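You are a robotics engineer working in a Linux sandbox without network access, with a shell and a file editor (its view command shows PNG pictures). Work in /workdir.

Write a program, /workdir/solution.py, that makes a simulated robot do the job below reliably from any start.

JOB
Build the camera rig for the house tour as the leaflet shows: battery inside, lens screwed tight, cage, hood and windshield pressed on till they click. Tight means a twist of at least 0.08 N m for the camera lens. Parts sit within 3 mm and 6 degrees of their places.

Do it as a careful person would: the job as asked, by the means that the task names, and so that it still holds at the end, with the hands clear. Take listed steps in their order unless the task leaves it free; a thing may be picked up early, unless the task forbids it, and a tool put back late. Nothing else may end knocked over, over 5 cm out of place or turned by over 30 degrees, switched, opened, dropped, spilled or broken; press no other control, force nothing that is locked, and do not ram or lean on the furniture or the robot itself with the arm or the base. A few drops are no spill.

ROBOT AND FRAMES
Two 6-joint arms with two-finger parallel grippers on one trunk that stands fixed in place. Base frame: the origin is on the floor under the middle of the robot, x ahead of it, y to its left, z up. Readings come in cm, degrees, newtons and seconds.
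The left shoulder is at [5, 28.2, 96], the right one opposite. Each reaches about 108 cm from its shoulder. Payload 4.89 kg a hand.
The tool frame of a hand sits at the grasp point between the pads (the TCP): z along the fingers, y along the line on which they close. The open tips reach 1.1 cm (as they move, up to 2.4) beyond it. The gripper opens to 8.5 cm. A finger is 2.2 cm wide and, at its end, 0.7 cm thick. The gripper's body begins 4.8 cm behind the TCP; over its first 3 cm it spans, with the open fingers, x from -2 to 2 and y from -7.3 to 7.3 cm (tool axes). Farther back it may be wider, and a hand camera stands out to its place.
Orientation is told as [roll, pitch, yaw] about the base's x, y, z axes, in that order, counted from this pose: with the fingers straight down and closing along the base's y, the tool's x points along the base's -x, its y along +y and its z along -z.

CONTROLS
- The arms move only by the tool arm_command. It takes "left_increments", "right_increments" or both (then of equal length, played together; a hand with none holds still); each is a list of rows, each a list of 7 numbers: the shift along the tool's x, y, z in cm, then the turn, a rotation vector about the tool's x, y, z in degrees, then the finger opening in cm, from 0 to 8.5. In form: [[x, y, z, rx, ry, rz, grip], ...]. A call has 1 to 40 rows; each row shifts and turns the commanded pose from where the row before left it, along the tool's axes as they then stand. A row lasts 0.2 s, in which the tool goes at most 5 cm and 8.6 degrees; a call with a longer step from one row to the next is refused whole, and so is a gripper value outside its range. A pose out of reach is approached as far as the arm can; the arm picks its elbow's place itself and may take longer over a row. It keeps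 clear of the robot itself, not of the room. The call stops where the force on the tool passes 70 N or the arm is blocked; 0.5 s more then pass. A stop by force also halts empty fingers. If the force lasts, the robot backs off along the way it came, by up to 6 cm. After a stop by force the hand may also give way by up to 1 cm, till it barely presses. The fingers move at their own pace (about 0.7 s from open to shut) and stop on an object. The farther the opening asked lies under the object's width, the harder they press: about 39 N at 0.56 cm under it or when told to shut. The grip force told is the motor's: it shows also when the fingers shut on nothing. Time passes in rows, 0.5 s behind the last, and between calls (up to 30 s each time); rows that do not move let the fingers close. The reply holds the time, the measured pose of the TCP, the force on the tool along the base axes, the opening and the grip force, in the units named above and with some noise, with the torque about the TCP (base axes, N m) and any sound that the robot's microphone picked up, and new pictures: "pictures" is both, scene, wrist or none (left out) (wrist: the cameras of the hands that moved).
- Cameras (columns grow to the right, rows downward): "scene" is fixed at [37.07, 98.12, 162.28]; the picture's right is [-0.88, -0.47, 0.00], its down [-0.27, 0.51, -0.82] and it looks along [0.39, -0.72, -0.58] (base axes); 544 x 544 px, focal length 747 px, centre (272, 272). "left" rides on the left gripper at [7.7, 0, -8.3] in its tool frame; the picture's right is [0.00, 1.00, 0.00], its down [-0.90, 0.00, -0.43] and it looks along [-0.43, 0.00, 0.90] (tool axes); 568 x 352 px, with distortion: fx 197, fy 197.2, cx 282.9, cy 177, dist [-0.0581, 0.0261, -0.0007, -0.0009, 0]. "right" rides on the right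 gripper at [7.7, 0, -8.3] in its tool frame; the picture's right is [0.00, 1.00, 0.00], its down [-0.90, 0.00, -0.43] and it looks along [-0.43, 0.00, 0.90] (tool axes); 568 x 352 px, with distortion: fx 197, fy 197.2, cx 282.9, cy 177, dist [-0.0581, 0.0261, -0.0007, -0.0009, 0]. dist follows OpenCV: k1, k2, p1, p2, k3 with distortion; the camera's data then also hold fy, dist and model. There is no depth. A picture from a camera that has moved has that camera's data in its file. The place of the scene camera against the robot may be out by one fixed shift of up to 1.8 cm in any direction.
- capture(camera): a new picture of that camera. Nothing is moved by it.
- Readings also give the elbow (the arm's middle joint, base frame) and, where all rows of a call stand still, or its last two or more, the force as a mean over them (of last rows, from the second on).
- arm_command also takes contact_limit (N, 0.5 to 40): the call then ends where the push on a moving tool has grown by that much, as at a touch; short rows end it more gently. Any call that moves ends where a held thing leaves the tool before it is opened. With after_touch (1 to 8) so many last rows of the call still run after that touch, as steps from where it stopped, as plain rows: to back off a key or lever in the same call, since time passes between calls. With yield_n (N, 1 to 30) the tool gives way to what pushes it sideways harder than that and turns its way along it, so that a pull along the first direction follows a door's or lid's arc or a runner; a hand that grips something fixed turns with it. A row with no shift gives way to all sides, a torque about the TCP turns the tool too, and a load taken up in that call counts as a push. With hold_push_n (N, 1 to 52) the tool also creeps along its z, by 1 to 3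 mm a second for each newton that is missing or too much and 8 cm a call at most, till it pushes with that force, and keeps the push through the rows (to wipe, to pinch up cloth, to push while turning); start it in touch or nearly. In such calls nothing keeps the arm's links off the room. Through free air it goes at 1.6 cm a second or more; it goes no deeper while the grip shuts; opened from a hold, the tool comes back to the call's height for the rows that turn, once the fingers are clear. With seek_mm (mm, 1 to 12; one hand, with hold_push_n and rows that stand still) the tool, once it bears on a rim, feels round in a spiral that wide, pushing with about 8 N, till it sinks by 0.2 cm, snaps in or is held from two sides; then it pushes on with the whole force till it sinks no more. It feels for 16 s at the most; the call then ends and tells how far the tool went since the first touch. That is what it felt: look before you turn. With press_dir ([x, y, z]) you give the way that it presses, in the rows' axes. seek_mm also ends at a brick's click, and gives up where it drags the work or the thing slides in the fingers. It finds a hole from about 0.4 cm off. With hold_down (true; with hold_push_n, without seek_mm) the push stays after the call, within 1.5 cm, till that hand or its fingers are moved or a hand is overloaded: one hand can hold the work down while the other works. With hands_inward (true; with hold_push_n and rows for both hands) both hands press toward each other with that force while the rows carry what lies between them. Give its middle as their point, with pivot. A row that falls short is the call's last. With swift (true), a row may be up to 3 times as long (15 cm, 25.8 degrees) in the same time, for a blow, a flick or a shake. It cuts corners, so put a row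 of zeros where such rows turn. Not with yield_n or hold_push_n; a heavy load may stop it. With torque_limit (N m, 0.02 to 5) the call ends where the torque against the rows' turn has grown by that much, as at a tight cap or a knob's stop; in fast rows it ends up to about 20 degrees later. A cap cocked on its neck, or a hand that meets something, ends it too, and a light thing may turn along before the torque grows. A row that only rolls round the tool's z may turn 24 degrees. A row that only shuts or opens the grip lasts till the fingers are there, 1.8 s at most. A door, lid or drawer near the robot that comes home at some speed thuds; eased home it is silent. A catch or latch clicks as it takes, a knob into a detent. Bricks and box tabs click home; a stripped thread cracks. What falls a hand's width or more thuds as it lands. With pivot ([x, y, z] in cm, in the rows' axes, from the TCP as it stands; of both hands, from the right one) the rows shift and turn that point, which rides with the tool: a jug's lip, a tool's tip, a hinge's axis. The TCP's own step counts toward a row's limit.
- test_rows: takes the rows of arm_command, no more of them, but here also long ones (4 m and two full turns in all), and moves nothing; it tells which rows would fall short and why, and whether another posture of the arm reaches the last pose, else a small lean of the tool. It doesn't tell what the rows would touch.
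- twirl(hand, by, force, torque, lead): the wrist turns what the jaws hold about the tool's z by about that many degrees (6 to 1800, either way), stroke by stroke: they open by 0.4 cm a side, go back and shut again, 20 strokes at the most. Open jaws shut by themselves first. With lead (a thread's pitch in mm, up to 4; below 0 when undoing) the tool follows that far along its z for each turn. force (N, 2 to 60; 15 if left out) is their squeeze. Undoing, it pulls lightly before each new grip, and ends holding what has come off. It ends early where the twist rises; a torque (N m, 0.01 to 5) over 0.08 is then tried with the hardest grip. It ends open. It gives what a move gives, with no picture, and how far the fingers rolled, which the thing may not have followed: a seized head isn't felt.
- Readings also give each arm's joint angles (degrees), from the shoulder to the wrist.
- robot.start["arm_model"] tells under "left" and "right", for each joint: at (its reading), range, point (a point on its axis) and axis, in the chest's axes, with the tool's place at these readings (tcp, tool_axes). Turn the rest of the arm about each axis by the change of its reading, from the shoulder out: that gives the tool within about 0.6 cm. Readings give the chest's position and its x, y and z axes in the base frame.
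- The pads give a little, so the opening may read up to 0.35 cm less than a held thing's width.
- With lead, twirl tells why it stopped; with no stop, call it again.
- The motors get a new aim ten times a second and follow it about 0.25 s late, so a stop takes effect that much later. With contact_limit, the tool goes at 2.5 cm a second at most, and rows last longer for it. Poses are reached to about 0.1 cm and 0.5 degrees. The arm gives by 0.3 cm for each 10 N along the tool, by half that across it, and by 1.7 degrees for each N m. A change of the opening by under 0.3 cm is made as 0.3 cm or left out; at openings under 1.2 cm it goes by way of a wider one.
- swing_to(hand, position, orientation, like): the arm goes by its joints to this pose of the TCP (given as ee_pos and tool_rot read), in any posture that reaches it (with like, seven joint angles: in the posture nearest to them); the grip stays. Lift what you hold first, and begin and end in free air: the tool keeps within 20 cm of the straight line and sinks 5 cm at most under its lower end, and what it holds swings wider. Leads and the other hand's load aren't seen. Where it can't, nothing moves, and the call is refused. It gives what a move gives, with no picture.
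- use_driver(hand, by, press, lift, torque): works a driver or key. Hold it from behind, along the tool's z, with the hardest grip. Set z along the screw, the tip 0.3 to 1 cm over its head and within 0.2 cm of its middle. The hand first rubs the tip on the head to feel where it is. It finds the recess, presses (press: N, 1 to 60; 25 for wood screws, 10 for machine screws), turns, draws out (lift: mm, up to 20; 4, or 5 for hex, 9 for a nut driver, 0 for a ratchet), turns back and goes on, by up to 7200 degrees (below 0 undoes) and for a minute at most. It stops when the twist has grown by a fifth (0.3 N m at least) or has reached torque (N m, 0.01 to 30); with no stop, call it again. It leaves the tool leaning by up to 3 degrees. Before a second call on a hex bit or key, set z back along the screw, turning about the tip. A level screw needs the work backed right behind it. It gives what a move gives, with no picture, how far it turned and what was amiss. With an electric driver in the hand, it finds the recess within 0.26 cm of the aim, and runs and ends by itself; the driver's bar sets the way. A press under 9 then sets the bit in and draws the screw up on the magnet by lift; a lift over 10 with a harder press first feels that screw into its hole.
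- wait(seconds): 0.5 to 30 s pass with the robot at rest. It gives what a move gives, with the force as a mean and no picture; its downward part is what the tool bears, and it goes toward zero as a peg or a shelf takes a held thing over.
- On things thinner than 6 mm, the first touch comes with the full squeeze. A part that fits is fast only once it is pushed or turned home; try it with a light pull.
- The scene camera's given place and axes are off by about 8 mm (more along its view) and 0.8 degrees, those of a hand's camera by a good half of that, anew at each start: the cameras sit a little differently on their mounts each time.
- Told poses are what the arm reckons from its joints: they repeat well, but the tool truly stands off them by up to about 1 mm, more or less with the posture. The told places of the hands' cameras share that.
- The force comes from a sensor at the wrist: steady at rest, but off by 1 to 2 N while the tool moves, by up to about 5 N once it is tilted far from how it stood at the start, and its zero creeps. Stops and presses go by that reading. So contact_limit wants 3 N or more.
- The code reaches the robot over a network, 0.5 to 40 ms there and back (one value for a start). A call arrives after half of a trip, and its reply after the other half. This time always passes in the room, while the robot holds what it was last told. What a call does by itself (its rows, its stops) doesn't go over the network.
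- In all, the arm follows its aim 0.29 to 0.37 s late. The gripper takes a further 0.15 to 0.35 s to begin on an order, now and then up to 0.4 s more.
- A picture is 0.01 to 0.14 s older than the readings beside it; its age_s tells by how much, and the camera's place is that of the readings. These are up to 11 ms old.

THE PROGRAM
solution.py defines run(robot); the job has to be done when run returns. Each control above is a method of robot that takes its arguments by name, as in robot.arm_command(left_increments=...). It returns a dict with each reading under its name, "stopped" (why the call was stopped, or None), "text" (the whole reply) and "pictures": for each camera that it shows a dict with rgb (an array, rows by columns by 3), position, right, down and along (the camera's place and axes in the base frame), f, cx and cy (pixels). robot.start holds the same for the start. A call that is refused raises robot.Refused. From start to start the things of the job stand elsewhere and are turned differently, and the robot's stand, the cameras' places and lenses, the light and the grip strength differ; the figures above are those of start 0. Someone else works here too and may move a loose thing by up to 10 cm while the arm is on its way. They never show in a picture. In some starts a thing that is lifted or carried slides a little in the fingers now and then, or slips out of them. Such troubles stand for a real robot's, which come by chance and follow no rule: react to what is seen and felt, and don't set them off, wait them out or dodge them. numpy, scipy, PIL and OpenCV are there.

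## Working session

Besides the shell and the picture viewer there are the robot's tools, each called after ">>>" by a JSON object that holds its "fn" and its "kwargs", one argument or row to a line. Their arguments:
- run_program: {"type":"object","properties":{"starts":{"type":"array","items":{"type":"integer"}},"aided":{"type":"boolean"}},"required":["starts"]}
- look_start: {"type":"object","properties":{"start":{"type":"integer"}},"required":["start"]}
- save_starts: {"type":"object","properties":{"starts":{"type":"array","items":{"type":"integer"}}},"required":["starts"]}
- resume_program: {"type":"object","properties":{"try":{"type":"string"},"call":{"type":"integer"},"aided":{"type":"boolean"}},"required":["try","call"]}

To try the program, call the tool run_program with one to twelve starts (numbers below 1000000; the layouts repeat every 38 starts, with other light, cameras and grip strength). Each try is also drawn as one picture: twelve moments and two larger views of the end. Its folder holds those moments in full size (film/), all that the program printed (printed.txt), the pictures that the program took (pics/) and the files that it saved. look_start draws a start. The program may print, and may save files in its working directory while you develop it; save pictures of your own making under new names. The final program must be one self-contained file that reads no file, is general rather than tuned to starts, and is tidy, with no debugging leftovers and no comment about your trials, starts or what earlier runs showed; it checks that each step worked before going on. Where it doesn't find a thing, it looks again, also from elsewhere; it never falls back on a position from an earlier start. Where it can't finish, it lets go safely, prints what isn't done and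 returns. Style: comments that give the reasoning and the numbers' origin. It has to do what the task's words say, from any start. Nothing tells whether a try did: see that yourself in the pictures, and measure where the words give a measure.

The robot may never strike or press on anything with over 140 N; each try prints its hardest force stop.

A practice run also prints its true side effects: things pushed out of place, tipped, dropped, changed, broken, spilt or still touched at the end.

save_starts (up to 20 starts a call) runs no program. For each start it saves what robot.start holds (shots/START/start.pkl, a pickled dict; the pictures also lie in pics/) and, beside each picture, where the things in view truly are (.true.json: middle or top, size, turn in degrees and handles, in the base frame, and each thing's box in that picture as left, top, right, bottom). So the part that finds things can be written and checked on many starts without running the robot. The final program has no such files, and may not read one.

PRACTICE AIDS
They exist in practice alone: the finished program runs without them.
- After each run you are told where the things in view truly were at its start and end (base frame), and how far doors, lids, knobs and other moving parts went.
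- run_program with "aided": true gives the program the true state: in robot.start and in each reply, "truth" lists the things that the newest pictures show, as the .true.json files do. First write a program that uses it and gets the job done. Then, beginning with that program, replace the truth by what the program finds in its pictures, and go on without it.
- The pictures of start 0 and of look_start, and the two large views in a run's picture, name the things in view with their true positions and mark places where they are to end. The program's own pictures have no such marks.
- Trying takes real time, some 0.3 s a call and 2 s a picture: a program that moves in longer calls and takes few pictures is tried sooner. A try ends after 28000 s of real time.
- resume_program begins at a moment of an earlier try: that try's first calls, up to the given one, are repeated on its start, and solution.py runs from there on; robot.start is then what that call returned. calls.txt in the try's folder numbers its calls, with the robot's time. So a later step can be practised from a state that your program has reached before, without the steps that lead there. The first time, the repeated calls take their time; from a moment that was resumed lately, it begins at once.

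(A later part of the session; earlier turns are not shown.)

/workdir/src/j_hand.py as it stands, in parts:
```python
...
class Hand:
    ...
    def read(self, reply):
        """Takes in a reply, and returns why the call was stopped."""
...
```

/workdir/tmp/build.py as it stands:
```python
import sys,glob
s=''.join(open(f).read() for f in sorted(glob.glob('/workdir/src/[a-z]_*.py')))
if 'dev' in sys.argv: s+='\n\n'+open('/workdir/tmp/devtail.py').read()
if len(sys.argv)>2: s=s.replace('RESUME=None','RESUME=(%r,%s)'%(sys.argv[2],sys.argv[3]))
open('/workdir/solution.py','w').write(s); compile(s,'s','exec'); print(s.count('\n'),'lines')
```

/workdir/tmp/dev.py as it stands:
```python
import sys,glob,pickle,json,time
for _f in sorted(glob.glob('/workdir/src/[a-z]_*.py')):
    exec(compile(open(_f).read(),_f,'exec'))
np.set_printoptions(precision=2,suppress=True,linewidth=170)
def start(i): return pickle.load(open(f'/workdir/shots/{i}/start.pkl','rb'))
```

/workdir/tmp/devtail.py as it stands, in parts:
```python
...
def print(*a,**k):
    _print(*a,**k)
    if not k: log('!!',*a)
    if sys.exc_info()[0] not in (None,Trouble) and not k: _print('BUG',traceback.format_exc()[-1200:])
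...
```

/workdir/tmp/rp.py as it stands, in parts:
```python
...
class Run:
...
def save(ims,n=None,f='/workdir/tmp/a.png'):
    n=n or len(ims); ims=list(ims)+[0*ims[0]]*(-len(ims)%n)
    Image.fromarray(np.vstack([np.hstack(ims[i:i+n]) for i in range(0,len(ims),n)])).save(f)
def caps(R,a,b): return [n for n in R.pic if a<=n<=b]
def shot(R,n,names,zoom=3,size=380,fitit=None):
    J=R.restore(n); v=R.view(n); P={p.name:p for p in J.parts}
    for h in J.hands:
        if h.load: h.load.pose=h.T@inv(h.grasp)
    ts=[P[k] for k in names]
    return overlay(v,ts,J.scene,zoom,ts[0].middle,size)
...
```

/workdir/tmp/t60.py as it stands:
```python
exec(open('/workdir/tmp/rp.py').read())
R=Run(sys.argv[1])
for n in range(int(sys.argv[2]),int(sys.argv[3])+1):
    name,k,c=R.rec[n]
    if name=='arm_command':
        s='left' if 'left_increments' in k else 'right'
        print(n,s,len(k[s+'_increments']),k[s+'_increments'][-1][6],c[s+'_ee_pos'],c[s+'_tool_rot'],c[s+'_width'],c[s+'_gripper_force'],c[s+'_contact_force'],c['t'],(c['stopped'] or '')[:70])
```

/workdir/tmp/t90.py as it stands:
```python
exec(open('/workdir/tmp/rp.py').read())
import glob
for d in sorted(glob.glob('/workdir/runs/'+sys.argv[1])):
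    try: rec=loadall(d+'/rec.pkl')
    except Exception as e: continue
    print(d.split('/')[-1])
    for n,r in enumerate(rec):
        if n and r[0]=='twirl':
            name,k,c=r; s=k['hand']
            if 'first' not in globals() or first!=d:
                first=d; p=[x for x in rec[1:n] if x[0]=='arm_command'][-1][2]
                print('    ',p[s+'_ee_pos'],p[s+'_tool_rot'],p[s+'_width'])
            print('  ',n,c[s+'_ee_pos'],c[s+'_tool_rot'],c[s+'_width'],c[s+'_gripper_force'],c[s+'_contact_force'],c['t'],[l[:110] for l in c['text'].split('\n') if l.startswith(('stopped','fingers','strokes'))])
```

```bash
cd /workdir && head -50 runs/066_start159/log.txt | cut -c1-240; python tmp/t90.py '066*' | cut -c1-300
```

```text
1  load [-0.17 -0.66 -0.71 29.96 -7.5  -0.08] 0.34
3 !! Looking again, since the lens has slipped out of the right hand.
47  SEATED battery
47  SEATED cage
47  SEATED camera [0.04 0.04 0.04 0.03 0.11 0.02] 0.74 g1.3 [0.06 0.06 0.05 0.02 0.05 0.08] 0.74 g1.3
47  SEATED lens [ 0.04  0.03  0.09  0.04 -0.11 -0.  ] 0.79 g1.0 [ 0.05  0.06  0.1   0.49 -0.41  0.  ] 0.79 g0.9
60  closed camera 5.62
64  closed lens 3.28
66    > arm_command r {'contact_limit': 4} [-6.4, 3.6, 6.3] ['stopped in row 4 (right hand']
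66   at [ 0.   -0.    0.03 -0.   -0.    0.  ]
68    > twirl r {'hand': 'right', 'by': 360, 'force': 20, 'torque': 0.15, 'lead': 1} [-8.2, 3.4, 6.1] ['fingers rolled: 111.0', 'strokes: 3', 'stopped: the twist at the wrist rose to the torque asked for']
72 plan hood right w4.1 lean 25 final 563s
78  confirm [ 0.21  0.1  -0.01  1.35 -1.09 -9.6 ] 0.71
82  closed hood 4.0
83 plan hood right held final 583s
91  load [ 0.03 -0.15  0.02 -0.73 -0.37  0.  ] 0.74 host [-0.06 -0.02  0.04 -0.17  0.04 -0.02] 0.75 rel [-0.01 -0.28  3.62  0.01 -0.45 -0.  ]
95  closed camera 5.62
98  load [ 0.05  0.06 -0.03  0.21 -0.13  0.  ] 0.71 host [-0.05 -0.01  0.03 -0.25  0.07  0.01] 0.77 rel [-0.02  0.08  1.12  0.14  0.07  0.  ]
100    > arm_command r {'contact_limit': 7} [-8.9, 3.3, 6.4] ['stopped in row 12 (right hand']
100   at [ 0.02  0.04  0.02  0.14  0.07 -0.  ]
101    > arm_command r {'contact_limit': 19.0} [-25.6, 4.5, 6.1] ['heard: snap']
102   at [-0.   -0.07 -2.15 -0.07  0.12 -0.  ]
109  SEATED hood
109 plan light right w2.2 lean 0 final 668s
117  confirm [ 0.07 -0.09  0.01  0.1   0.33 -0.37] 0.77
122  closed light 2.16
123 plan light right held final 690s
133  load [ 0.02  0.1  -0.02  0.25 -0.49 -0.51] 0.84 host [ 0.    0.02 -0.04 -0.01 -0.06  0.13] 0.83 rel [-0.01  0.2   4.55  0.43 -0.58 -0.52]
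136  load [ 0.   -0.03 -0.01 -0.18 -0.07 -0.12] 0.84 host [-0.01  0.02 -0.03 -0.01 -0.04  0.22] 0.83 rel [-0.04  0.01  1.99  0.16  0.1  -0.22]
138    > arm_command r {'contact_limit': 7} [-0.2, -0.6, 1.0] ['stopped in row 19 (right hand']
138   at [-0.02 -0.02 -0.05  0.06  0.1  -0.22]
142  SEATED light [-0.03  0.09 -0.07  0.18 -0.    0.17] 0.83 g0.9 [-0.04  0.12 -0.08  0.52 -0.01  0.19] 0.86 g0.9
142 plan filter right w0.3 lean 4 final 734s
148  confirm [ 0.04 -0.1   0.03  4.48 -0.35  0.16] 0.69
148 plan filter right w0.3 lean 0 final 748s
150  confirm [-0.02  0.1   0.02  0.    0.    0.  ] 0.69
154  closed filter 0.29
155 plan filter right held final 757s
159  load [-0.03 -0.11  0.02 -0.51 -0.01 -0.4 ] 0.88 host [-0.    0.03 -0.09  0.01 -0.01  0.34] 0.78 rel [-0.01  0.02  7.05 -0.42  0.   -0.77]
162  load [-0.04  0.02 -0.06  0.53  0.17  0.37] 0.90 host [-0.01  0.03 -0.08  0.   -0.01  0.36] 0.75 rel [0.03 0.04 4.21 0.32 0.13 0.41]
164    > arm_command r {'contact_limit': 7} [-1.1, -0.7, 1.6] ['stopped in row 37 (right hand']
164   at [ 0.05 -0.05 -0.08  0.02 -0.17 -0.19]
168  SEATED filter [ 0.05 -0.01 -0.03 -0.02  0.02  0.1 ] 0.91 g0.5 [ 0.06 -0.07 -0.09 -0.52  0.04  0.12] 0.86 g0.6
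168 plan microphone left w1.6 lean 0 final 793s
174  confirm [ 0.18 -0.1   0.03 -0.08 -0.02  5.02] 0.87
178  closed microphone 1.58
179 plan microphone left held final 810s
189  load [ 0.04 -0.02 -1.02 -0.81 -0.49 -0.  ] 0.77 host [ 0.02  0.03 -0.03 -0.03  0.04  0.05] 0.81 rel [-0.01 -0.    3.78 -0.76 -0.39 -0.  ]
192  load [ 0.01  0.05 -0.05 -0.15  0.06 -0.  ] 0.74 host [ 0.02  0.03 -0.03 -0.01  0.03  0.08] 0.83 rel [ 0.    0.06  2.16 -0.03  0.06 -0.  ]
194    > arm_command l {'contact_limit': 7} [1.1, 1.4, 2.1] ['stopped in row 21 (left hand']
066_start159
     [71.52, 0.25, 89.64] [-89.9, -0.1, 88.5] 3.28
   68 [71.6, 0.31, 89.65] [-88.9, -75.7, 87.4] 4.82 0.0 [-8.2, 3.4, 6.1] 676.9 ['fingers rolled: 111.0', 'strokes: 3', 'stopped: the twist at the wrist rose to the torque asked for']
```

```bash
cd /workdir && for d in runs/05[348]_* runs/06[025]_*; do echo -n "$(basename $d): "; grep -A1 "contact_limit': \(19.0\|24.7\|31.34\)" $d/log.txt | grep -v '^--' | sed -e "s/.*limit': //" -e 's/stopped in row/row/' -e 's/^[0-9]* *at/at/' | cut -c1-70 | tr '\n' '|'; echo; done | cut -c1-260
```

```text
053_start105: 19.0} [0.6, -1.3, -4.0] ['heard: snap', 'row 24 (right hand']|at [-0.07 -0.04 -0.48  0.19  0.01  0.  ]|
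053_start106: 19.0} [-1.1, 2.4, -2.8] ['heard: snap', 'row 23 (right hand']|at [ 0.06  0.16 -0.53  0.4   0.02 -0.  ]|
053_start107: 19.0} [-2.2, 2.1, -0.5] ['heard: snap', 'row 23 (right hand']|at [ 0.03  0.12 -0.46 -0.05  0.02 -0.  ]|
053_start108: 19.0} [-0.8, 0.9, 0.7] ['heard: snap', 'row 23 (right hand']|at [ 0.07 -0.11 -0.58 -0.13 -0.1  -0.  ]|
053_start109: 19.0} [2.3, 0.4, -0.8] ['heard: snap', 'row 22 (right hand']|at [-0.1   0.01 -0.46 -0.04 -0.05 -0.  ]|
053_start138: 19.0} [-17.5, -0.9, -1.4] ['heard: snap']|at [ 0.07 -0.12 -1.99 -0.27  0.04  0.  ]|
054_start111: 19.0} [-4.0, 2.0, -3.4] ['heard: snap', 'row 23 (right hand']|at [-0.03 -0.01 -0.49  0.22  0.04  0.  ]|
054_start113: 19.0} [-4.3, 0.3, -1.6] ['heard: snap', 'row 24 (right hand']|at [ 0.04 -0.09 -0.46 -0.08  0.11 -0.  ]|
054_start114: 19.0} [0.0, -1.7, -5.2] ['heard: snap', 'row 24 (right hand']|at [ 0.06 -0.01 -0.55  0.34 -0.44 -0.  ]|
054_start115: 19.0} [-0.1, -1.5, -0.1] ['heard: snap', 'row 24 (right hand']|at [-0.04  0.12 -0.56  0.11  0.06  0.  ]|
054_start116: 19.0} [-1.4, 1.3, 2.8] ['heard: snap', 'row 23 (right hand']|at [ 0.06 -0.04 -0.54 -0.13  0.17  0.  ]|
054_start135: 19.0} [-4.6, -3.1, 0.5] ['heard: snap', 'row 22 (right hand']|at [-0.07  0.07 -0.44 -0.01  0.1   0.  ]|
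058_start139: 19.0} [-2.7, 1.3, -0.9] ['heard: snap', 'row 21 (right hand']|at [-0.04  0.07 -0.49  0.3  -0.18 -0.  ]|
058_start140: 19.0} [-1.0, 2.6, -5.0] ['heard: snap', 'row 23 (right hand']|at [-0.09 -0.03 -0.43  0.31 -0.07 -0.  ]|
058_start141: 
058_start142: 19.0} [-0.1, -3.0, 0.6] ['heard: snap', 'row 23 (right hand']|at [ 0.02 -0.18 -0.51 -0.18  0.04 -0.  ]|
058_start143: 19.0} [1.2, -1.1, -0.5] ['heard: snap', 'row 26 (right hand']|at [ 0.12  0.17 -0.5   0.14 -0.5   0.  ]|
058_start9: 
060_start144: 19.0} [0.9, 3.8, -1.4] ['heard: snap', 'row 24 (right hand']|at [-0.   -0.11 -0.52  0.14  0.41 -0.  ]|
060_start145: 19.0} [-1.2, 2.6, -0.4] ['heard: snap', 'row 22 (right hand']|at [ 0.04  0.08 -0.47  0.6   0.14  0.  ]|
060_start146: 19.0} [-4.9, 0.1, -1.7] ['heard: snap', 'row 22 (right hand']|at [ 0.08 -0.07 -0.43 -0.07 -0.32  0.  ]|
060_start147: 19.0} [-1.0, 4.6, -0.8] ['heard: snap', 'row 23 (right hand']|at [-0.06 -0.   -0.52  0.03  0.04 -0.  ]|
060_start148: 19.0} [-1.7, 0.9, -3.5] ['heard: snap', 'row 21 (right hand']|at [-0.07  0.   -0.42  0.06  0.12  0.  ]|
060_start9: 19.0} [-2.1, 3.8, 3.0] ['heard: snap', 'row 23 (right hand']|at [ 0.02 -0.11 -0.46 -0.19 -0.   -0.  ]|
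062_start149: 19.0} [-3.1, -0.1, -1.9] ['heard: snap', 'row 24 (right hand']|at [-0.01 -0.07 -0.53 -0.09  0.   -0.  ]|
062_start150: 19.0} [-2.1, 3.6, 1.5] ['heard: snap', 'row 23 (right hand']|at [ 0.06  0.08 -0.46 -0.07 -0.04  0.  ]|
062_start151: 19.0} [-2.5, -3.4, -2.9] ['heard: snap', 'row 26 (right hand']|at [-0.04  0.09 -0.74 -0.04  0.21  0.  ]|
062_start152: 19.0} [-2.0, 0.4, 0.9] ['heard: snap', 'row 25 (right hand']|at [-0.   -0.02 -0.52 -0.12 -0.44  0.  ]|
062_start153: 19.0} [-1.9, -0.5, 0.1] ['heard: snap', 'row 22 (right hand']|at [ 0.09 -0.07 -0.48  0.06  0.21 -0.  ]|
062_start154: 19.0} [0.6, -3.5, 0.4] ['heard: snap', 'row 23 (right hand']|at [-0.13  0.11 -0.56 -0.19  0.61  0.  ]|
065_start155: 19.0} [-6.2, -2.0, -2.3] ['heard: snap', 'row 21 (right hand']|at [ 0.05 -0.03 -0.43 -0.08 -0.2  -0.  ]|
065_start156: 19.0} [0.4, 2.1, 0.3] ['heard: snap', 'row 24 (right hand']|at [ 0.09  0.08 -0.57  0.07  0.05 -0.  ]|
065_start157: 19.0} [0.7, 6.0, -1.6] ['heard: snap', 'row 22 (right hand']|at [-0.06  0.   -0.44  0.09  0.34  0.  ]|
065_start158: 19.0} [2.6, 1.5, -5.0] ['heard: snap', 'row 25 (right hand']|at [-0.09 -0.06 -0.59 -0.02  0.11  0.  ]|
065_start159: 
065_start160: 19.0} [1.4, 0.6, 3.2] ['heard: snap', 'row 24 (right hand']|at [ 0.05 -0.08 -0.54  0.33  0.01 -0.  ]|
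```

```bash
cd /workdir && python tmp/build.py dev 065_start159 163; sed -n 160,167p runs/065_start159/calls.txt
```

```text
2752 lines
160 384.5 s arm_command
161 385.4 s arm_command
162 389.8 s arm_command
163 390.7 s arm_command
164 391.6 s arm_command
165 391.6 s capture
166 391.7 s capture
167 394.5 s arm_command
```

>>> {"fn": "resume_program", "kwargs": {
  "try": "065_start159",
  "call": 163
}}

```text
start 159: the program ran to its end; ended at 1345 s after 396 calls; force stops 0; side effects: none; picture: runs/067_start159/film.png
truly, at the start (base frame, cm): tripod grip middle [79.0, 2.7, 79.0], turned 130.0 degrees; battery pack middle [91.5, 28.6, 77.9], turned -148.0 degrees; video camera middle [79.5, 19.2, 76.6], turned -74.0 degrees; video light middle [93.5, -27.4, 78.0], turned 104.0 degrees; light filter middle [75.5, -34.1, 77.4], turned -90.0 degrees; microphone middle [66.6, -20.8, 78.0], turned -6.0 degrees; camera cage middle [78.2, 47.4, 76.0], turned -156.0 degrees; camera lens middle [87.0, -31.4, 76.3], turned 163.0 degrees; lens hood middle [81.8, -39.1, 75.7], turned 102.0 degrees; foam windshield middle [67.0, -13.2, 76.9], turned -168.0 degrees; parts board middle [79.0, 31.2, 75.0], turned -85.0 degrees; parts board middle [82.6, -26.6, 75.2], turned -90.0 degrees
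truly, at the end (base frame, cm): tripod grip middle [78.7, 0.0, 79.0], turned -91.0 degrees; video camera middle [76.4, 0.1, 89.0], turned -90.0 degrees; video light middle [76.3, -6.8, 89.4], turned -90.0 degrees; light filter middle [75.4, -6.8, 91.4], turned 90.0 degrees; microphone middle [76.6, 6.7, 90.3], turned -8.0 degrees; camera cage middle [76.6, 0.1, 85.4], turned -90.0 degrees; camera lens middle [73.5, 0.1, 89.6], turned 90.0 degrees; lens hood middle [71.6, 0.1, 89.6], turned -90.0 degrees; foam windshield middle [76.6, 6.7, 93.3], turned -84.0 degrees
Looking again, since the filter has slipped out of the right hand.
Looking again, since the filter seems no longer to be where it was.
Done.
calls 396 1006s cpu 148s 463 MB
```

```bash
cd /workdir; grep -v "SEATED" runs/067_start159/log.txt | head -90 | cut -c1-200; python tmp/build.py dev
```

```text
1  load [-0.02 -0.09 -1.51 -0.07  0.02  0.  ] 0.73
26 plan lens right held ('rest', array([ 69.5, -50. ,  74. ]), array([0., 0., 1.])) 264s
30  load [ 0.03  0.11  0.   -0.18  0.05  0.  ] 0.73
32    > arm_command r {'contact_limit': 3.5} [0.4, -0.1, 1.1] ['stopped in row 8 (right hand']
35 plan lens right w3.3 lean 0 final 281s
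38  confirm [ 0.03  0.02  0.18 -0.9  -0.34 -0.2 ] 0.75
42  closed lens 3.28
43 plan lens right held final 290s
51  load [ 0.04  0.02 -0.18  0.89 -0.51 -0.  ] 0.77 host [-0.03  0.06 -0.01  0.01  0.28 -0.02] 0.78 rel [ 0.03 -0.04  3.37  0.82 -0.76 -0.  ]
55  closed camera 5.62
58  load [ 0.04  0.02 -0.02 -0.2  -0.33  0.01] 0.74 host [-0.01  0.06  0.01  0.01 -0.03 -0.01] 0.89 rel [ 0.03 -0.01  0.96  0.02  0.04  0.  ]
60    > arm_command r {'contact_limit': 7} [-8.1, 3.2, 5.8] ['stopped in row 11 (right hand']
60   at [ 0.02  0.02  0.21  0.1  -0.01  0.  ]
62    > arm_command r {'contact_limit': 4} [-7.1, 3.0, 6.7] ['stopped in row 4 (right hand']
62   at [ 0.03  0.03  0.28 -0.43 -1.03  0.  ]
64    > twirl r {'hand': 'right', 'by': 360, 'force': 20, 'torque': 0.15, 'lead': 1} [-7.4, 3.7, 6.6] ['fingers rolled: 360.0', 'strokes: 4']
65    > twirl r {'hand': 'right', 'by': 360, 'force': 20, 'torque': 0.15, 'lead': 1} [-7.4, 3.5, 6.6] ['fingers rolled: 360.0', 'strokes: 4']
66    > twirl r {'hand': 'right', 'by': 360, 'force': 20, 'torque': 0.15, 'lead': 1} [-7.7, 3.5, 6.5] ['fingers rolled: 252.0', 'strokes: 4', 'stopped: the twist at the wrist rose to the torque asked 
72 plan hood right w4.1 lean 29 final 424s
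79  confirm [-0.16  0.07  0.07 -3.89  0.8   0.17] 0.74
83  closed hood 3.92
84 plan hood right held final 440s
92  load [ 0.08  0.   -0.02  0.6  -1.13  0.  ] 0.74 host [-0.05 -0.01  0.04 -0.27 -0.08 -0.  ] 0.71 rel [ 0.16  0.02  3.52  0.62 -1.13  0.  ]
96  closed camera 5.65
99  load [-0.01 -0.02 -0.05 -0.03  0.01  0.  ] 0.70 host [-0.06 -0.01  0.03  0.05  0.03 -0.  ] 0.76 rel [ 0.09  0.01  1.   -0.2   0.   -0.  ]
101    > arm_command r {'contact_limit': 7} [-8.9, 3.6, 6.3] ['stopped in row 12 (right hand']
101   at [ 0.02 -0.02  0.02 -0.3  -0.   -0.  ]
102    > arm_command r {'contact_limit': 19.0} [-8.4, 3.5, 5.8] ['heard: snap', 'stopped in row 23 (right hand']
102   at [ 0.04 -0.14 -0.54 -0.1  -0.09 -0.  ]
108 plan light right w2.2 lean 0 final 503s
115  confirm [ 0.11  0.    0.04  0.14  0.61 -1.09] 0.78
119  closed light 2.16
120 plan light right held final 518s
128  load [ 0.05  0.02 -0.01 -0.32 -0.48  0.  ] 0.85 host [ 0.02  0.01 -0.04  0.03 -0.01  0.14] 0.83 rel [-0.02  0.07  4.66 -0.19 -0.46 -0.18]
131  load [ 0.   -0.03  0.01 -0.2  -0.16  0.08] 0.84 host [ 0.01  0.02 -0.04  0.01 -0.02  0.23] 0.84 rel [ 0.02 -0.01  2.03 -0.11 -0.08 -0.19]
133    > arm_command r {'contact_limit': 7} [-0.4, -0.1, 1.6] ['stopped in row 19 (right hand']
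133   at [-0.   -0.   -0.08  0.19  0.22 -0.2 ]
137 plan filter right w0.3 lean 6 final 555s
143  confirm [ 0.25  0.07  0.    4.29 -4.15  1.13] 0.8
143 plan filter right w0.3 lean 0 final 565s
145  confirm [ 0.09 -0.   -0.13  0.    0.    0.  ] 0.67
149  closed filter 0.29
150 plan filter right held final 571s
151    > arm_command r {} [-0.4, -0.3, 0.3] ['stopped in row 4 (right hand): the held thing left the tool; the commanded pose is now the measured one']
152 !! Looking again, since the filter has slipped out of the right hand.
197 find filter 0.73 [ 71.76 -33.94  74.94] [ 0.02  1.   -0.02]
197 plan filter right w4.6 lean 2 ('rest', array([ 78.5 , -46.66,  74.44]), array([0., 1., 0.])) 651s
201  confirm [ 0.13  0.13 -0.03  1.59  0.2  -1.88] 0.53
205    > arm_command r {'contact_limit': 3.5} [-0.8, -0.4, 1.5] ['stopped in row 11 (right hand']
210  closed filter 4.61
211 plan filter right held ('rest', array([ 77.17, -46.3 ,  74.44]), array([0., 1., 0.])) 675s
214  load [ 0.   -0.22  0.07 -2.75 -0.03 -0.  ] 0.73
216    > arm_command r {'contact_limit': 3.5} [-0.9, -0.6, 1.0] ['stopped in row 12 (right hand']
219 plan filter right w4.6 lean 0 final 690s
224 !! Looking again, since the filter seems no longer to be where it was.
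268 plan filter right w4.6 lean 2 final 769s
272  confirm [-0.1  -0.    0.06  1.1  -0.97  0.33] 0.51
281  closed filter 4.61
282 plan filter right held final 788s
286  load [-0.04 -0.26 -0.01 -1.55 -0.01 -1.59] 0.71 host [ 0.02 -0.   -0.09 -0.01 -0.03 -0.14] 0.94 rel [-0.06 -0.18  7.03 -1.86  0.03 -1.51]
289  load [-0.1   0.16 -0.14  0.86  0.27 -0.5 ] 0.77 host [ 0.01  0.05 -0.07  0.01  0.   -0.05] 0.92 rel [-0.01  0.14  4.13  0.69  0.1  -0.23]
291   at [ 0.02 -0.02  1.98 -0.03  0.01 -0.13]
295 plan microphone left w1.6 lean 0 final 820s
299  confirm [ 0.13 -0.14  0.02 -0.08 -0.09 -5.74] 0.87
304  closed microphone 1.55
305 plan microphone left held final 833s
311  load [ 0.    0.08  0.02  0.01 -0.1  -0.  ] 0.79 host [ 0.02  0.   -0.01  0.03  0.03  0.07] 0.92 rel [ 0.17  0.13  4.81  0.16 -0.15  0.  ]
314  load [ 0.01  0.01 -0.01 -0.09  0.27 -0.  ] 0.78 host [0.01 0.   0.   0.02 0.03 0.11] 0.92 rel [ 0.08 -0.    2.16  0.05  0.17 -0.  ]
316    > arm_command l {'contact_limit': 7} [-1.0, 1.8, 0.0] ['stopped in row 9 (left hand']
316   at [ 0.01 -0.02  1.53 -0.13 -0.04 -0.  ]
320  load [ 0.01 -0.01 -0.01  0.04  0.   -0.  ] 0.82 host [ 0.01  0.01 -0.01  0.01  0.02  0.11] 0.91 rel [ 0.09 -0.1   2.19 -0.18 -0.11 -0.  ]
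322    > arm_command l {'contact_limit': 7} [0.2, 0.6, -0.1] ['stopped in row 10 (left hand']
322   at [-0.02 -0.01  1.5  -0.19 -0.01 -0.  ]
326  load [-0.   -0.01  0.01 -0.03 -0.   -0.  ] 0.83 host [ 0.01  0.01 -0.01 -0.    0.03  0.09] 0.91 rel [ 0.07 -0.08  2.2  -0.23 -0.11 -0.  ]
328    > arm_command l {'contact_limit': 7} [-1.2, 0.9, 1.3] ['stopped in row 9 (left hand']
328   at [ 0.1  -0.02  1.65 -0.24 -0.01 -0.  ]
332  load [-0.01 -0.   -0.01 -0.1   0.11 -0.  ] 0.83 host [ 0.01  0.01 -0.    0.    0.02  0.06] 0.91 rel [ 0.11 -0.06  2.14 -0.33  0.02 -0.  ]
334    > arm_command l {'contact_limit': 7} [0.1, 1.0, 1.5] ['stopped in row 21 (left hand']
334   at [-0.03 -0.04 -0.05 -0.33  0.02 -0.  ]
338 plan windshield left w3.4 lean 0 final 895s
345  confirm [ 0.11  0.    0.03 -0.    0.26  1.85] 0.77
349  closed windshield 2.45
350 plan windshield left held final 915s
356  load [ 0.01 -0.08  0.19 -0.03 -0.97 -0.35] 0.85 host [-0.03 -0.06 -0.03 -0.02 -0.01  0.01] 0.82 rel [ 0.06 -0.21  7.19 -0.16 -1.08  0.  ]
359  load [-0.03  0.    0.    0.22  0.15 -0.07] 0.87 host [-0.03 -0.07 -0.04 -0.01 -0.01 -0.01] 0.77 rel [-0.02 -0.05  4.37  0.18  0.1   0.  ]
361    > arm_command l {'contact_limit': 3} [0.9, 0.4, 1.2] ['stopped in row 11 (left hand']
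361   at [-0.   -0.08  3.63  0.18  0.1  -0.  ]
363   at [ 0.02 -0.07  3.59 -0.31  0.18  0.  ]
365   at [ 0.02 -0.09  2.66 -0.31  0.18  0.  ]
380    > arm_command l {'contact_limit': 9.0} [-0.1, 0.3, 2.1] ['heard: snap', 'stopped in row 23 (left hand']
2752 lines
```

>>> {"fn": "run_program", "kwargs": {
  "starts": [161,162,163,164,165,166]
}}

```text
start 161: the program ran to its end; ended at 997 s after 403 calls; force stops 0; side effects: none; picture: runs/068_start161/film.png
truly, at the start (base frame, cm): tripod grip middle [81.3, -3.5, 79.0], turned 175.0 degrees; battery pack middle [80.1, 19.1, 77.9], turned 49.0 degrees; video camera middle [86.1, 24.0, 76.6], turned 106.0 degrees; video light middle [77.9, -22.5, 78.0], turned 33.0 degrees; light filter middle [71.1, -39.6, 77.4], turned -89.0 degrees; microphone middle [65.7, -28.5, 78.8], turned 114.0 degrees; camera cage middle [85.3, 39.0, 77.4], turned -107.0 degrees; camera lens middle [90.2, -44.2, 76.0], turned 178.0 degrees; lens hood middle [87.4, -21.0, 75.8], turned 7.0 degrees; foam windshield middle [94.7, -25.3, 76.9], turned 172.0 degrees; parts board middle [81.5, 27.8, 75.0], turned -80.0 degrees
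truly, at the end (base frame, cm): tripod grip middle [78.9, 0.1, 79.0], turned -90.0 degrees; video camera middle [76.5, 0.1, 89.0], turned -91.0 degrees; video light middle [76.4, -6.8, 89.4], turned -91.0 degrees; light filter middle [75.5, -6.7, 91.4], turned -90.0 degrees; microphone middle [76.9, 6.8, 90.3], turned -92.0 degrees; camera cage middle [76.8, 0.1, 85.4], turned -91.0 degrees; camera lens middle [73.7, 0.2, 89.6], turned 89.0 degrees; lens hood middle [71.8, 0.2, 89.6], turned 89.0 degrees; foam windshield middle [76.9, 6.8, 93.3], turned -111.0 degrees; parts board middle [78.1, -31.9, 75.2], turned -89.0 degrees
Looking again, since the windshield does not click.
Done.
calls 403 1053s cpu 202s 531 MB

start 162: the program ran to its end; ended at 997 s after 401 calls; force stops 0; side effects: none; picture: runs/068_start162/film.png
truly, at the start (base frame, cm): tripod grip middle [73.4, -2.3, 79.0], turned -168.0 degrees; battery pack middle [94.2, 19.7, 77.9], turned 63.0 degrees; video camera middle [71.7, 28.7, 76.6], turned -48.0 degrees; video light middle [92.3, -20.8, 78.0], turned 109.0 degrees; light filter middle [73.9, -38.0, 77.4], turned -90.0 degrees; microphone middle [91.4, -40.5, 78.8], turned -173.0 degrees; camera cage middle [86.8, 32.6, 77.4], turned -127.0 degrees; camera lens middle [66.3, -24.2, 75.5], turned -2.0 degrees; lens hood middle [79.4, -26.6, 75.8], turned -18.0 degrees; foam windshield middle [92.3, -28.8, 77.6], turned 45.0 degrees; parts board middle [81.5, 27.1, 75.0], turned -85.0 degrees
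truly, at the end (base frame, cm): tripod grip middle [78.5, 0.3, 79.0], turned -89.0 degrees; video camera middle [76.2, 0.3, 89.0], turned -89.0 degrees; video light middle [76.3, -6.6, 89.4], turned -90.0 degrees; light filter middle [75.3, -6.6, 91.4], turned -89.0 degrees; microphone middle [76.4, 7.0, 90.3], turned 3.0 degrees; camera cage middle [76.4, 0.3, 85.4], turned -89.0 degrees; camera lens middle [73.4, 0.3, 89.6], turned 91.0 degrees; lens hood middle [71.5, 0.3, 89.6], turned 91.0 degrees; foam windshield middle [76.4, 7.0, 93.3], turned -99.0 degrees
Looking again, since the battery and the tripod are not seen clearly.
Done.
calls 401 1054s cpu 191s 460 MB

start 163: the program ran to its end; ended at 1011 s after 408 calls; force stops 0; side effects: none; picture: runs/068_start163/film.png
truly, at the start (base frame, cm): tripod grip middle [73.3, -2.4, 79.0], turned 51.0 degrees; battery pack middle [67.1, 25.7, 75.2], turned -135.0 degrees; video camera middle [71.2, 19.3, 76.4], turned 47.0 degrees; video light middle [99.3, -38.4, 78.0], turned 11.0 degrees; light filter middle [80.6, -43.0, 77.4], turned -91.0 degrees; microphone middle [87.8, -26.3, 78.8], turned -110.0 degrees; camera cage middle [95.9, 16.7, 77.4], turned 58.0 degrees; camera lens middle [77.8, -28.6, 76.3], turned 75.0 degrees; lens hood middle [71.9, -43.7, 75.0], turned -5.0 degrees; foam windshield middle [94.6, -52.3, 75.7], turned 1.0 degrees; parts board middle [85.0, 26.4, 75.0], turned -89.0 degrees; parts board middle [87.8, -35.7, 75.2], turned -91.0 degrees
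truly, at the end (base frame, cm): tripod grip middle [79.8, 0.1, 79.0], turned -89.0 degrees; video camera middle [77.5, 0.1, 89.0], turned -89.0 degrees; video light middle [77.6, -6.8, 89.4], turned -89.0 degrees; light filter middle [76.6, -6.9, 91.4], turned -89.0 degrees; microphone middle [77.6, 6.8, 90.3], turned -149.0 degrees; camera cage middle [77.7, 0.1, 85.4], turned -89.0 degrees; camera lens middle [74.7, 0.1, 89.6], turned 91.0 degrees; lens hood middle [72.8, 0.1, 89.6], turned -89.0 degrees; foam windshield middle [77.6, 6.8, 93.3], turned 145.0 degrees
Looking again, since the windshield has slipped out of the right hand.
Done.
calls 408 1048s cpu 205s 533 MB

start 164: the program ran to its end; ended at 2189 s after 886 calls; force stops 0; side effects: rig shield on the floor; picture: runs/068_start164/film.png
truly, at the start (base frame, cm): tripod grip middle [78.3, 3.3, 79.0], turned 79.0 degrees; battery pack middle [99.1, 43.9, 77.9], turned 2.0 degrees; video camera middle [70.7, 32.7, 75.8], turned 2.0 degrees; video light middle [93.5, -12.5, 78.0], turned 59.0 degrees; light filter middle [77.4, -29.1, 77.4], turned -91.0 degrees; microphone middle [85.3, -33.6, 78.8], turned -162.0 degrees; camera cage middle [86.1, 33.0, 77.4], turned 67.0 degrees; camera lens middle [95.3, -19.1, 76.3], turned -169.0 degrees; lens hood middle [83.7, -17.1, 75.8], turned 63.0 degrees; foam windshield middle [101.3, -28.9, 76.9], turned 78.0 degrees; parts board middle [87.5, 36.7, 75.0], turned -96.0 degrees; parts board middle [84.7, -21.8, 75.2], turned -91.0 degrees
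truly, at the end (base frame, cm): tripod grip middle [79.7, 0.9, 79.0], turned -90.0 degrees; video camera middle [77.4, 0.9, 89.0], turned -90.0 degrees; video light middle [77.3, -6.0, 89.4], turned -90.0 degrees; light filter middle [76.3, -5.9, 91.4], turned -90.0 degrees; microphone middle [77.7, 7.6, 90.3], turned -81.0 degrees; camera cage middle [77.6, 0.9, 85.4], turned -90.0 degrees; camera lens middle [74.6, 0.9, 89.6], turned -90.0 degrees; lens hood middle [72.6, 1.0, 89.6], turned -90.0 degrees; foam windshield middle [47.9, 13.5, 1.7], turned 38.0 degrees
Looking again, since the cage seems no longer to be where it was.
Looking again, since the windshield has slipped out of the right hand.
Looking again, since the windshield is not found.
Looking again, since the windshield is not found.
Looking again, since the windshield is not found.
Looking again, since the windshield is not found.
Looking again, since the windshield is not found.
Looking again, since the windshield is not found.
Looking again, since the windshield is not found.
Looking again, since the windshield is not found.
Looking again, since the windshield is not found.
Looking again, since the windshield is not found.
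Giving up, since the windshield is not found.
Not done: windshield
calls 886 2109s cpu 552s 597 MB

start 165: the program ran to its end; ended at 1260 s after 515 calls; force stops 0; side effects: none; picture: runs/068_start165/film.png
truly, at the start (base frame, cm): tripod grip middle [83.7, 8.9, 79.0], turned -67.0 degrees; battery pack middle [92.5, 20.4, 75.2], turned -30.0 degrees; video camera middle [68.4, 49.0, 76.3], turned -139.0 degrees; video light middle [91.4, -22.6, 78.0], turned -175.0 degrees; light filter middle [73.6, -31.2, 77.4], turned -80.0 degrees; microphone middle [70.5, -23.1, 78.8], turned 135.0 degrees; camera cage middle [89.6, 44.9, 77.4], turned 110.0 degrees; camera lens middle [88.7, -9.8, 76.3], turned -138.0 degrees; lens hood middle [69.1, -32.2, 75.8], turned 92.0 degrees; foam windshield middle [68.1, -7.5, 75.7], turned -178.0 degrees; parts board middle [79.4, -22.7, 75.2], turned -80.0 degrees
truly, at the end (base frame, cm): tripod grip middle [78.6, 11.1, 79.0], turned -89.0 degrees; video camera middle [76.3, 11.1, 89.0], turned -90.0 degrees; video light middle [76.3, 4.2, 89.4], turned -90.0 degrees; light filter middle [75.3, 4.2, 91.4], turned 90.0 degrees; microphone middle [76.4, 17.8, 90.3], turned -100.0 degrees; camera cage middle [76.5, 11.1, 85.4], turned -90.0 degrees; lens hood middle [71.5, 11.1, 89.6], turned -90.0 degrees; foam windshield middle [76.4, 17.8, 93.3], turned 42.0 degrees; parts board middle [82.7, 38.4, 75.0], turned -96.0 degrees
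Looking again, since the cage seems no longer to be where it was.
Looking again, since the camera has slipped out of the left hand.
Looking again, since the filter has slipped out of the right hand.
Done.
calls 515 1245s cpu 271s 634 MB

start 166: the program ran to its end; ended at 1127 s after 451 calls; force stops 0; side effects: none; picture: runs/068_start166/film.png
truly, at the start (base frame, cm): tripod grip middle [75.2, 0.4, 79.0], turned 152.0 degrees; battery pack middle [97.2, 31.5, 74.9], turned 71.0 degrees; video camera middle [70.9, 35.9, 76.6], turned 172.0 degrees; video light middle [96.3, -27.3, 77.2], turned 75.0 degrees; light filter middle [73.9, -33.0, 77.4], turned -90.0 degrees; microphone middle [91.0, -25.6, 78.8], turned -54.0 degrees; camera cage middle [77.3, 20.8, 77.4], turned 156.0 degrees; camera lens middle [66.1, -16.9, 75.5], turned 29.0 degrees; lens hood middle [77.2, -20.2, 75.8], turned 116.0 degrees; foam windshield middle [84.1, -30.4, 77.6], turned -161.0 degrees; parts board middle [79.0, 32.9, 75.0], turned -111.0 degrees; parts board middle [81.0, -25.5, 75.2], turned -90.0 degrees
truly, at the end (base frame, cm): tripod grip middle [78.8, 0.1, 79.0], turned -90.0 degrees; video camera middle [76.5, 0.1, 89.0], turned -90.0 degrees; video light middle [76.5, -6.8, 89.4], turned -90.0 degrees; light filter middle [75.6, -6.8, 91.4], turned 90.0 degrees; microphone middle [76.7, 6.8, 90.3], turned 84.0 degrees; camera cage middle [76.7, 0.1, 85.4], turned -90.0 degrees; camera lens middle [73.7, 0.1, 89.6], turned 90.0 degrees; lens hood middle [71.8, 0.1, 89.6], turned 91.0 degrees; foam windshield middle [76.7, 6.8, 93.3], turned 43.0 degrees; parts board middle [79.0, 32.9, 75.0], turned -111.0 degrees
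Looking again, since the tripod seems no longer to be where it was.
Looking again, since the filter seems no longer to be where it was.
Done.
calls 451 1104s cpu 232s 588 MB
```

```bash
cd /workdir && grep -n "plan windshield" -A22 runs/068_start164/log.txt | grep -v SEATED | head -50 | cut -c1-220; echo; grep "plan windshield" -A40 runs/068_start161/log.txt | grep -v "SEATED [bchlfm]" | cut -c1-220
```

```text
113:348 plan windshield right w3.4 lean 15 final 910s
114-355  confirm [-0.01  0.05  0.05 -0.05  0.15  1.3 ] 0.7
115-359  closed windshield 2.4
116:360 plan windshield right held final 930s
117-366  load [ 0.1   0.06  0.03 -2.1   3.57 -0.01] 0.84 host [-0.02 -0.   -0.06 -0.02  0.01  0.02] 0.76 rel [-0.    0.03  7.   -2.1   3.66  0.  ]
118-369  load [-0.24 -0.1  -0.07 -0.95  2.36 -0.13] 0.69 host [-0.01 -0.01 -0.05  0.    0.01  0.  ] 0.79 rel [-0.22 -0.08  4.25 -0.92  2.25  0.  ]
119-371    > arm_command r {'contact_limit': 3} [0.3, 0.2, 1.5] ['stopped in row 11 (right hand']
120-371   at [-0.12 -0.04  3.55 -0.06  0.1   0.  ]
121-373   at [-0.1  -0.06  3.5  -0.06  0.1   0.  ]
122-375   at [-0.03 -0.01  2.58 -0.06  0.1   0.  ]
124-383  load [ -0.04  -0.06   0.46  24.62 -45.22   0.32] 0.61 host [-0.02 -0.01 -0.05  0.    0.01 -0.03] 0.75 rel [ -0.08  -0.06   4.82  24.43 -45.24  -0.  ]
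125-384    > arm_command r {} [-0.2, 0.0, -0.5] ['right hand out of reach, approached as far as the arm can: row 5 (row 5: joint 3 at its end (1 is at the shoulder); short by 0.3 cm and 5.0 degrees)']
126-385    > arm_command r {} [0.5, 0.0, 0.0] ['right hand out of reach, approached as far as the arm can: row 1 (row 1: joint 3 at its end (1 is at the shoulder); short by 0.4 cm and 5.0 degrees)']
127-386    > arm_command r {} [0.3, 0.2, 0.0] ['right hand out of reach, approached as far as the arm can: row 1 (row 1: joint 3 at its end (1 is at the shoulder); short by 0.4 cm and 5.0 degrees)']
128-387    > arm_command r {'contact_limit': 3} [0.4, 0.0, 1.2] ['stopped in row 11 (right hand']
129-387   at [ -0.42  -0.11   3.36  12.76 -23.93  -0.  ]
130-388    > arm_command r {} [0.2, 0.1, -0.1] ['heard: thud']
131-389    > arm_command r {'contact_limit': 3} [0.2, 0.1, -0.1] ['heard: thud']
132-389   at [ -0.37  -0.06   3.16  12.76 -23.93  -0.  ]
133-391   at [ -0.43  -0.13   2.31  12.76 -23.93  -0.  ]
135-396    > arm_command r {'contact_limit': 8} [0.0, 0.1, -0.4] ['right hand out of reach, approached as far as the arm can: row 3 (row 3: joint 3 at its end (1 is at the shoulder); short by 0.9 cm and 0.0 degrees)']
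136-396 !! Looking again, since the windshield has slipped out of the right hand.

291 plan windshield right w3.4 lean 15 final 801s
296  confirm [-0.21 -0.14  0.03 -0.21  0.01  1.25] 0.6
301  closed windshield 2.43
302 plan windshield right held final 818s
308  load [ 0.27  0.08  0.03 -4.38  7.41 -0.14] 0.77 host [ 0.    0.05 -0.08  0.    0.    0.17] 0.77 rel [ 0.28  0.11  7.05 -4.58  7.16 -0.  ]
311  load [-0.05  0.03  0.02  1.   -1.01  0.47] 0.73 host [-0.02  0.02 -0.06  0.01 -0.02  0.11] 0.73 rel [-0.05 -0.    4.28  0.93 -1.24 -0.  ]
313    > arm_command r {'contact_limit': 3} [0.5, -0.3, 0.9] ['stopped in row 10 (right hand']
313   at [-0.01 -0.09  3.63 -0.22 -0.27 -0.  ]
315   at [-0.05 -0.08  3.52 -0.22 -0.27 -0.  ]
317   at [-0.02 -0.09  2.64 -0.17 -0.36  0.  ]
319  SEATED windshield [ 0.01 -0.04 -0.   -0.01  0.01 -0.  ] 0.25 g-0.3 [-0.28 -0.19  2.9  -1.15  0.5   0.  ] 0.53 g1.6
323  SEATED windshield [-0.04 -0.02  0.   -0.01  0.01 -0.  ] 0.31 g-0.3 [ 0.03 -0.01  2.27  0.1  -2.61  0.  ] 0.42 g1.2
330    > arm_command r {'contact_limit': 9.0} [0.3, -0.3, 1.6] ['stopped in row 18 (right hand']
331    > arm_command r {'contact_limit': 11.700000000000001} [0.7, 1.2, 1.3] ['stopped in row 19 (right hand']
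332    > arm_command r {'contact_limit': 14.85} [0.6, 0.8, 2.7] ['stopped in row 22 (right hand']
333 !! Looking again, since the windshield does not click.
381  SEATED windshield [ 0.05  0.02  0.05 -0.05 -0.07 -0.  ] 0.81 g1.3 [ 0.07  0.03  0.1  -0.01 -0.26 -0.  ] 0.81 g1.3
388    > arm_command r {'contact_limit': 9.0} [0.0, -0.5, 1.9] ['heard: snap', 'stopped in row 24 (right hand']
402  SEATED windshield
403 !! Done.
403 !! calls 403 1053s cpu 202s 531 MB
```

View /workdir/runs/068_start164/film.png

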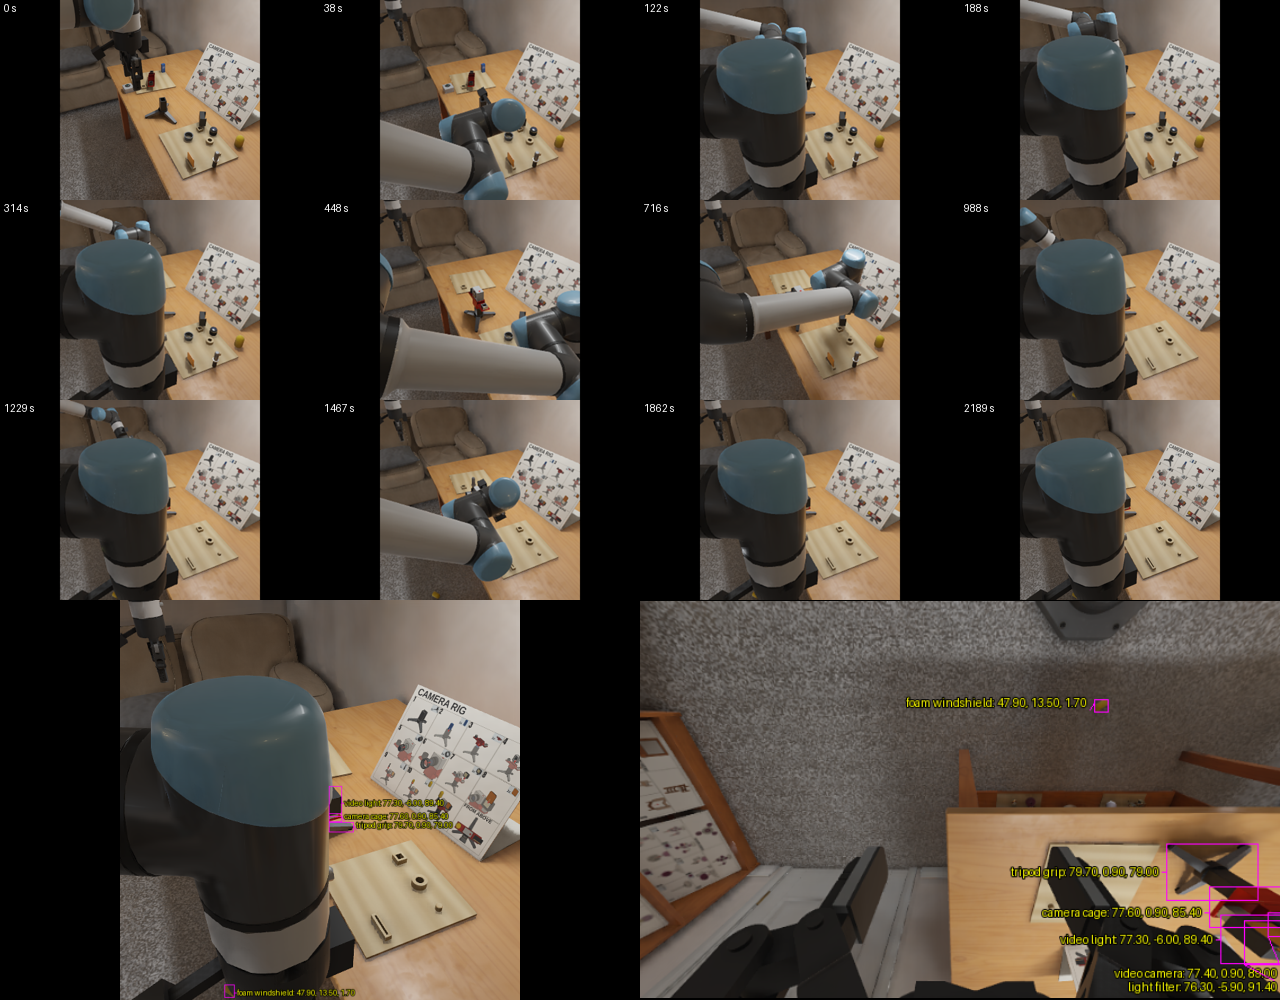

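```bash
cd /workdir && python tmp/t60.py 068_start164 360 396 | cut -c1-200; sed -n 123p runs/068_start164/log.txt; sed -n 134p runs/068_start164/log.txt; cat > tmp/t92.py <<'E'
exec(open('/workdir/tmp/rp.py').read())
R=Run(sys.argv[1]); ns=caps(R,int(sys.argv[2]),int(sys.argv[3])); print(ns)
save([shot(R,n,['windshield','microphone'],zoom=2.5,size=380) for n in ns],4)
E
python tmp/t92.py 068_start164 364 395
```

```text
360 right 5 2.3 [101.09, -28.94, 80.37] [0.0, -14.9, 7.9] 2.43 3.9 [0.7, 0.4, -0.2] 910.9 
361 right 22 2.3 [77.67, 7.45, 100.83] [0.1, -14.9, 73.3] 2.43 3.0 [0.2, 0.4, 0.6] 916.5 
362 left 17 8.5 [80.19, 14.08, 93.29] [14.8, 59.7, 79.8] 8.53 0.0 [-0.5, 1.3, -0.3] 921.0 
363 left 1 8.5 [80.19, 14.1, 93.27] [14.8, 59.8, 79.8] 8.53 0.0 [-0.4, 1.3, 0.0] 921.9 
364 left 1 8.5 [80.33, 14.19, 93.07] [15.8, 59.7, 81.2] 8.53 0.0 [-0.6, 0.7, 0.7] 922.7 
367 right 2 2.3 [77.6, 7.19, 98.12] [0.2, -19.2, 73.3] 2.43 3.4 [0.5, 0.4, 0.8] 926.2 
370 right 1 2.3 [77.64, 7.26, 98.22] [-0.1, -21.5, 73.4] 2.43 2.8 [0.3, -0.1, 0.4] 933.0 
371 right 13 2.3 [77.59, 7.16, 97.4] [-0.1, -21.5, 73.4] 2.43 3.0 [0.3, 0.2, 1.5] 935.8 stopped in row 11 (right hand): the force on the tool changed by as mu
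372 right 1 2.8 [77.59, 7.16, 97.39] [-0.1, -21.5, 73.4] 2.83 1.2 [0.3, 0.3, 0.5] 936.8 
373 right 2 2.8 [77.62, 7.16, 97.35] [-0.1, -21.5, 73.4] 2.83 1.2 [0.4, 0.0, 2.5] 937.9 
374 right 1 3.26 [77.63, 7.27, 97.23] [-0.1, -21.5, 73.4] 3.24 0.1 [0.4, 0.2, 0.7] 939.6 
375 right 10 3.26 [77.63, 7.24, 96.43] [-0.1, -21.5, 73.4] 3.24 1.0 [0.5, 0.4, 1.2] 942.2 
378 right 5 3.26 [77.62, 7.24, 97.74] [-0.1, -21.5, 73.4] 3.24 0.1 [0.3, 0.3, 0.6] 945.9 
379 right 1 2.3 [77.62, 7.24, 97.74] [-0.1, -21.5, 73.4] 2.43 3.3 [-0.1, 0.2, 0.7] 947.2 
380 right 2 2.3 [77.62, 7.22, 98.12] [-0.1, -21.5, 73.4] 2.4 2.9 [0.3, 0.3, 0.2] 948.9 
381 right 1 2.3 [77.62, 7.23, 98.22] [-0.1, -21.5, 73.4] 2.4 2.9 [0.5, -0.1, 0.3] 949.8 
384 right 9 2.3 [77.9, 8.31, 97.58] [-0.3, 2.2, 73.4] 2.4 3.4 [-0.2, 0.0, -0.5] 957.2 
385 right 5 2.3 [77.86, 8.3, 97.58] [-0.4, 2.5, 73.4] 2.4 3.2 [0.5, 0.0, 0.0] 958.0 
386 right 5 2.3 [77.81, 8.28, 97.52] [-0.3, 2.6, 73.4] 2.4 2.2 [0.3, 0.2, 0.0] 958.9 
387 right 11 2.3 [77.76, 8.16, 96.68] [-0.2, 2.8, 73.4] 2.4 2.8 [0.4, 0.0, 1.2] 961.8 stopped in row 11 (right hand): the force on the tool changed by as mu
388 right 1 2.8 [77.78, 8.25, 96.67] [-0.2, 2.8, 73.4] 2.81 0.1 [0.2, 0.1, -0.1] 963.1 
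389 right 2 2.8 [77.76, 8.23, 96.48] [-0.2, 2.8, 73.4] 2.81 0.2 [0.2, 0.1, -0.1] 964.2 
390 right 1 3.26 [77.76, 8.23, 96.49] [-0.2, 2.8, 73.4] 3.27 0.0 [0.2, 0.0, 0.0] 965.4 
391 right 10 3.26 [77.76, 8.14, 95.63] [-0.2, 2.8, 73.4] 3.27 0.2 [0.2, -0.1, -0.2] 968.1 
394 right 6 3.26 [77.79, 8.22, 97.23] [-0.2, 2.8, 73.4] 3.27 0.1 [0.2, 0.2, -0.4] 971.7 
395 right 1 2.3 [77.77, 8.21, 97.24] [-0.2, 2.8, 73.4] 2.27 0.0 [0.2, 0.3, -0.3] 973.0 
396 right 6 2.3 [77.54, 8.08, 98.83] [-0.5, 2.5, 73.4] 2.27 0.0 [0.0, 0.1, -0.4] 974.5 
377  UNSEATED windshield [-0.02  0.01 -0.01 -0.01  0.03 -0.  ] 0.27 g-0.3 [-0.08 -0.06  3.04 -1.13  1.11  0.  ] 0.34 g0.0
393  UNSEATED windshield [ 0.01 -0.09 -0.01  0.05  0.04  0.  ] 0.37 g-2.8 [-0.13 -0.23  4.03 -1.38 -0.14 -0.  ] 0.41 g-2.9
[365, 366, 368, 369, 376, 377, 382, 383, 392, 393]
```

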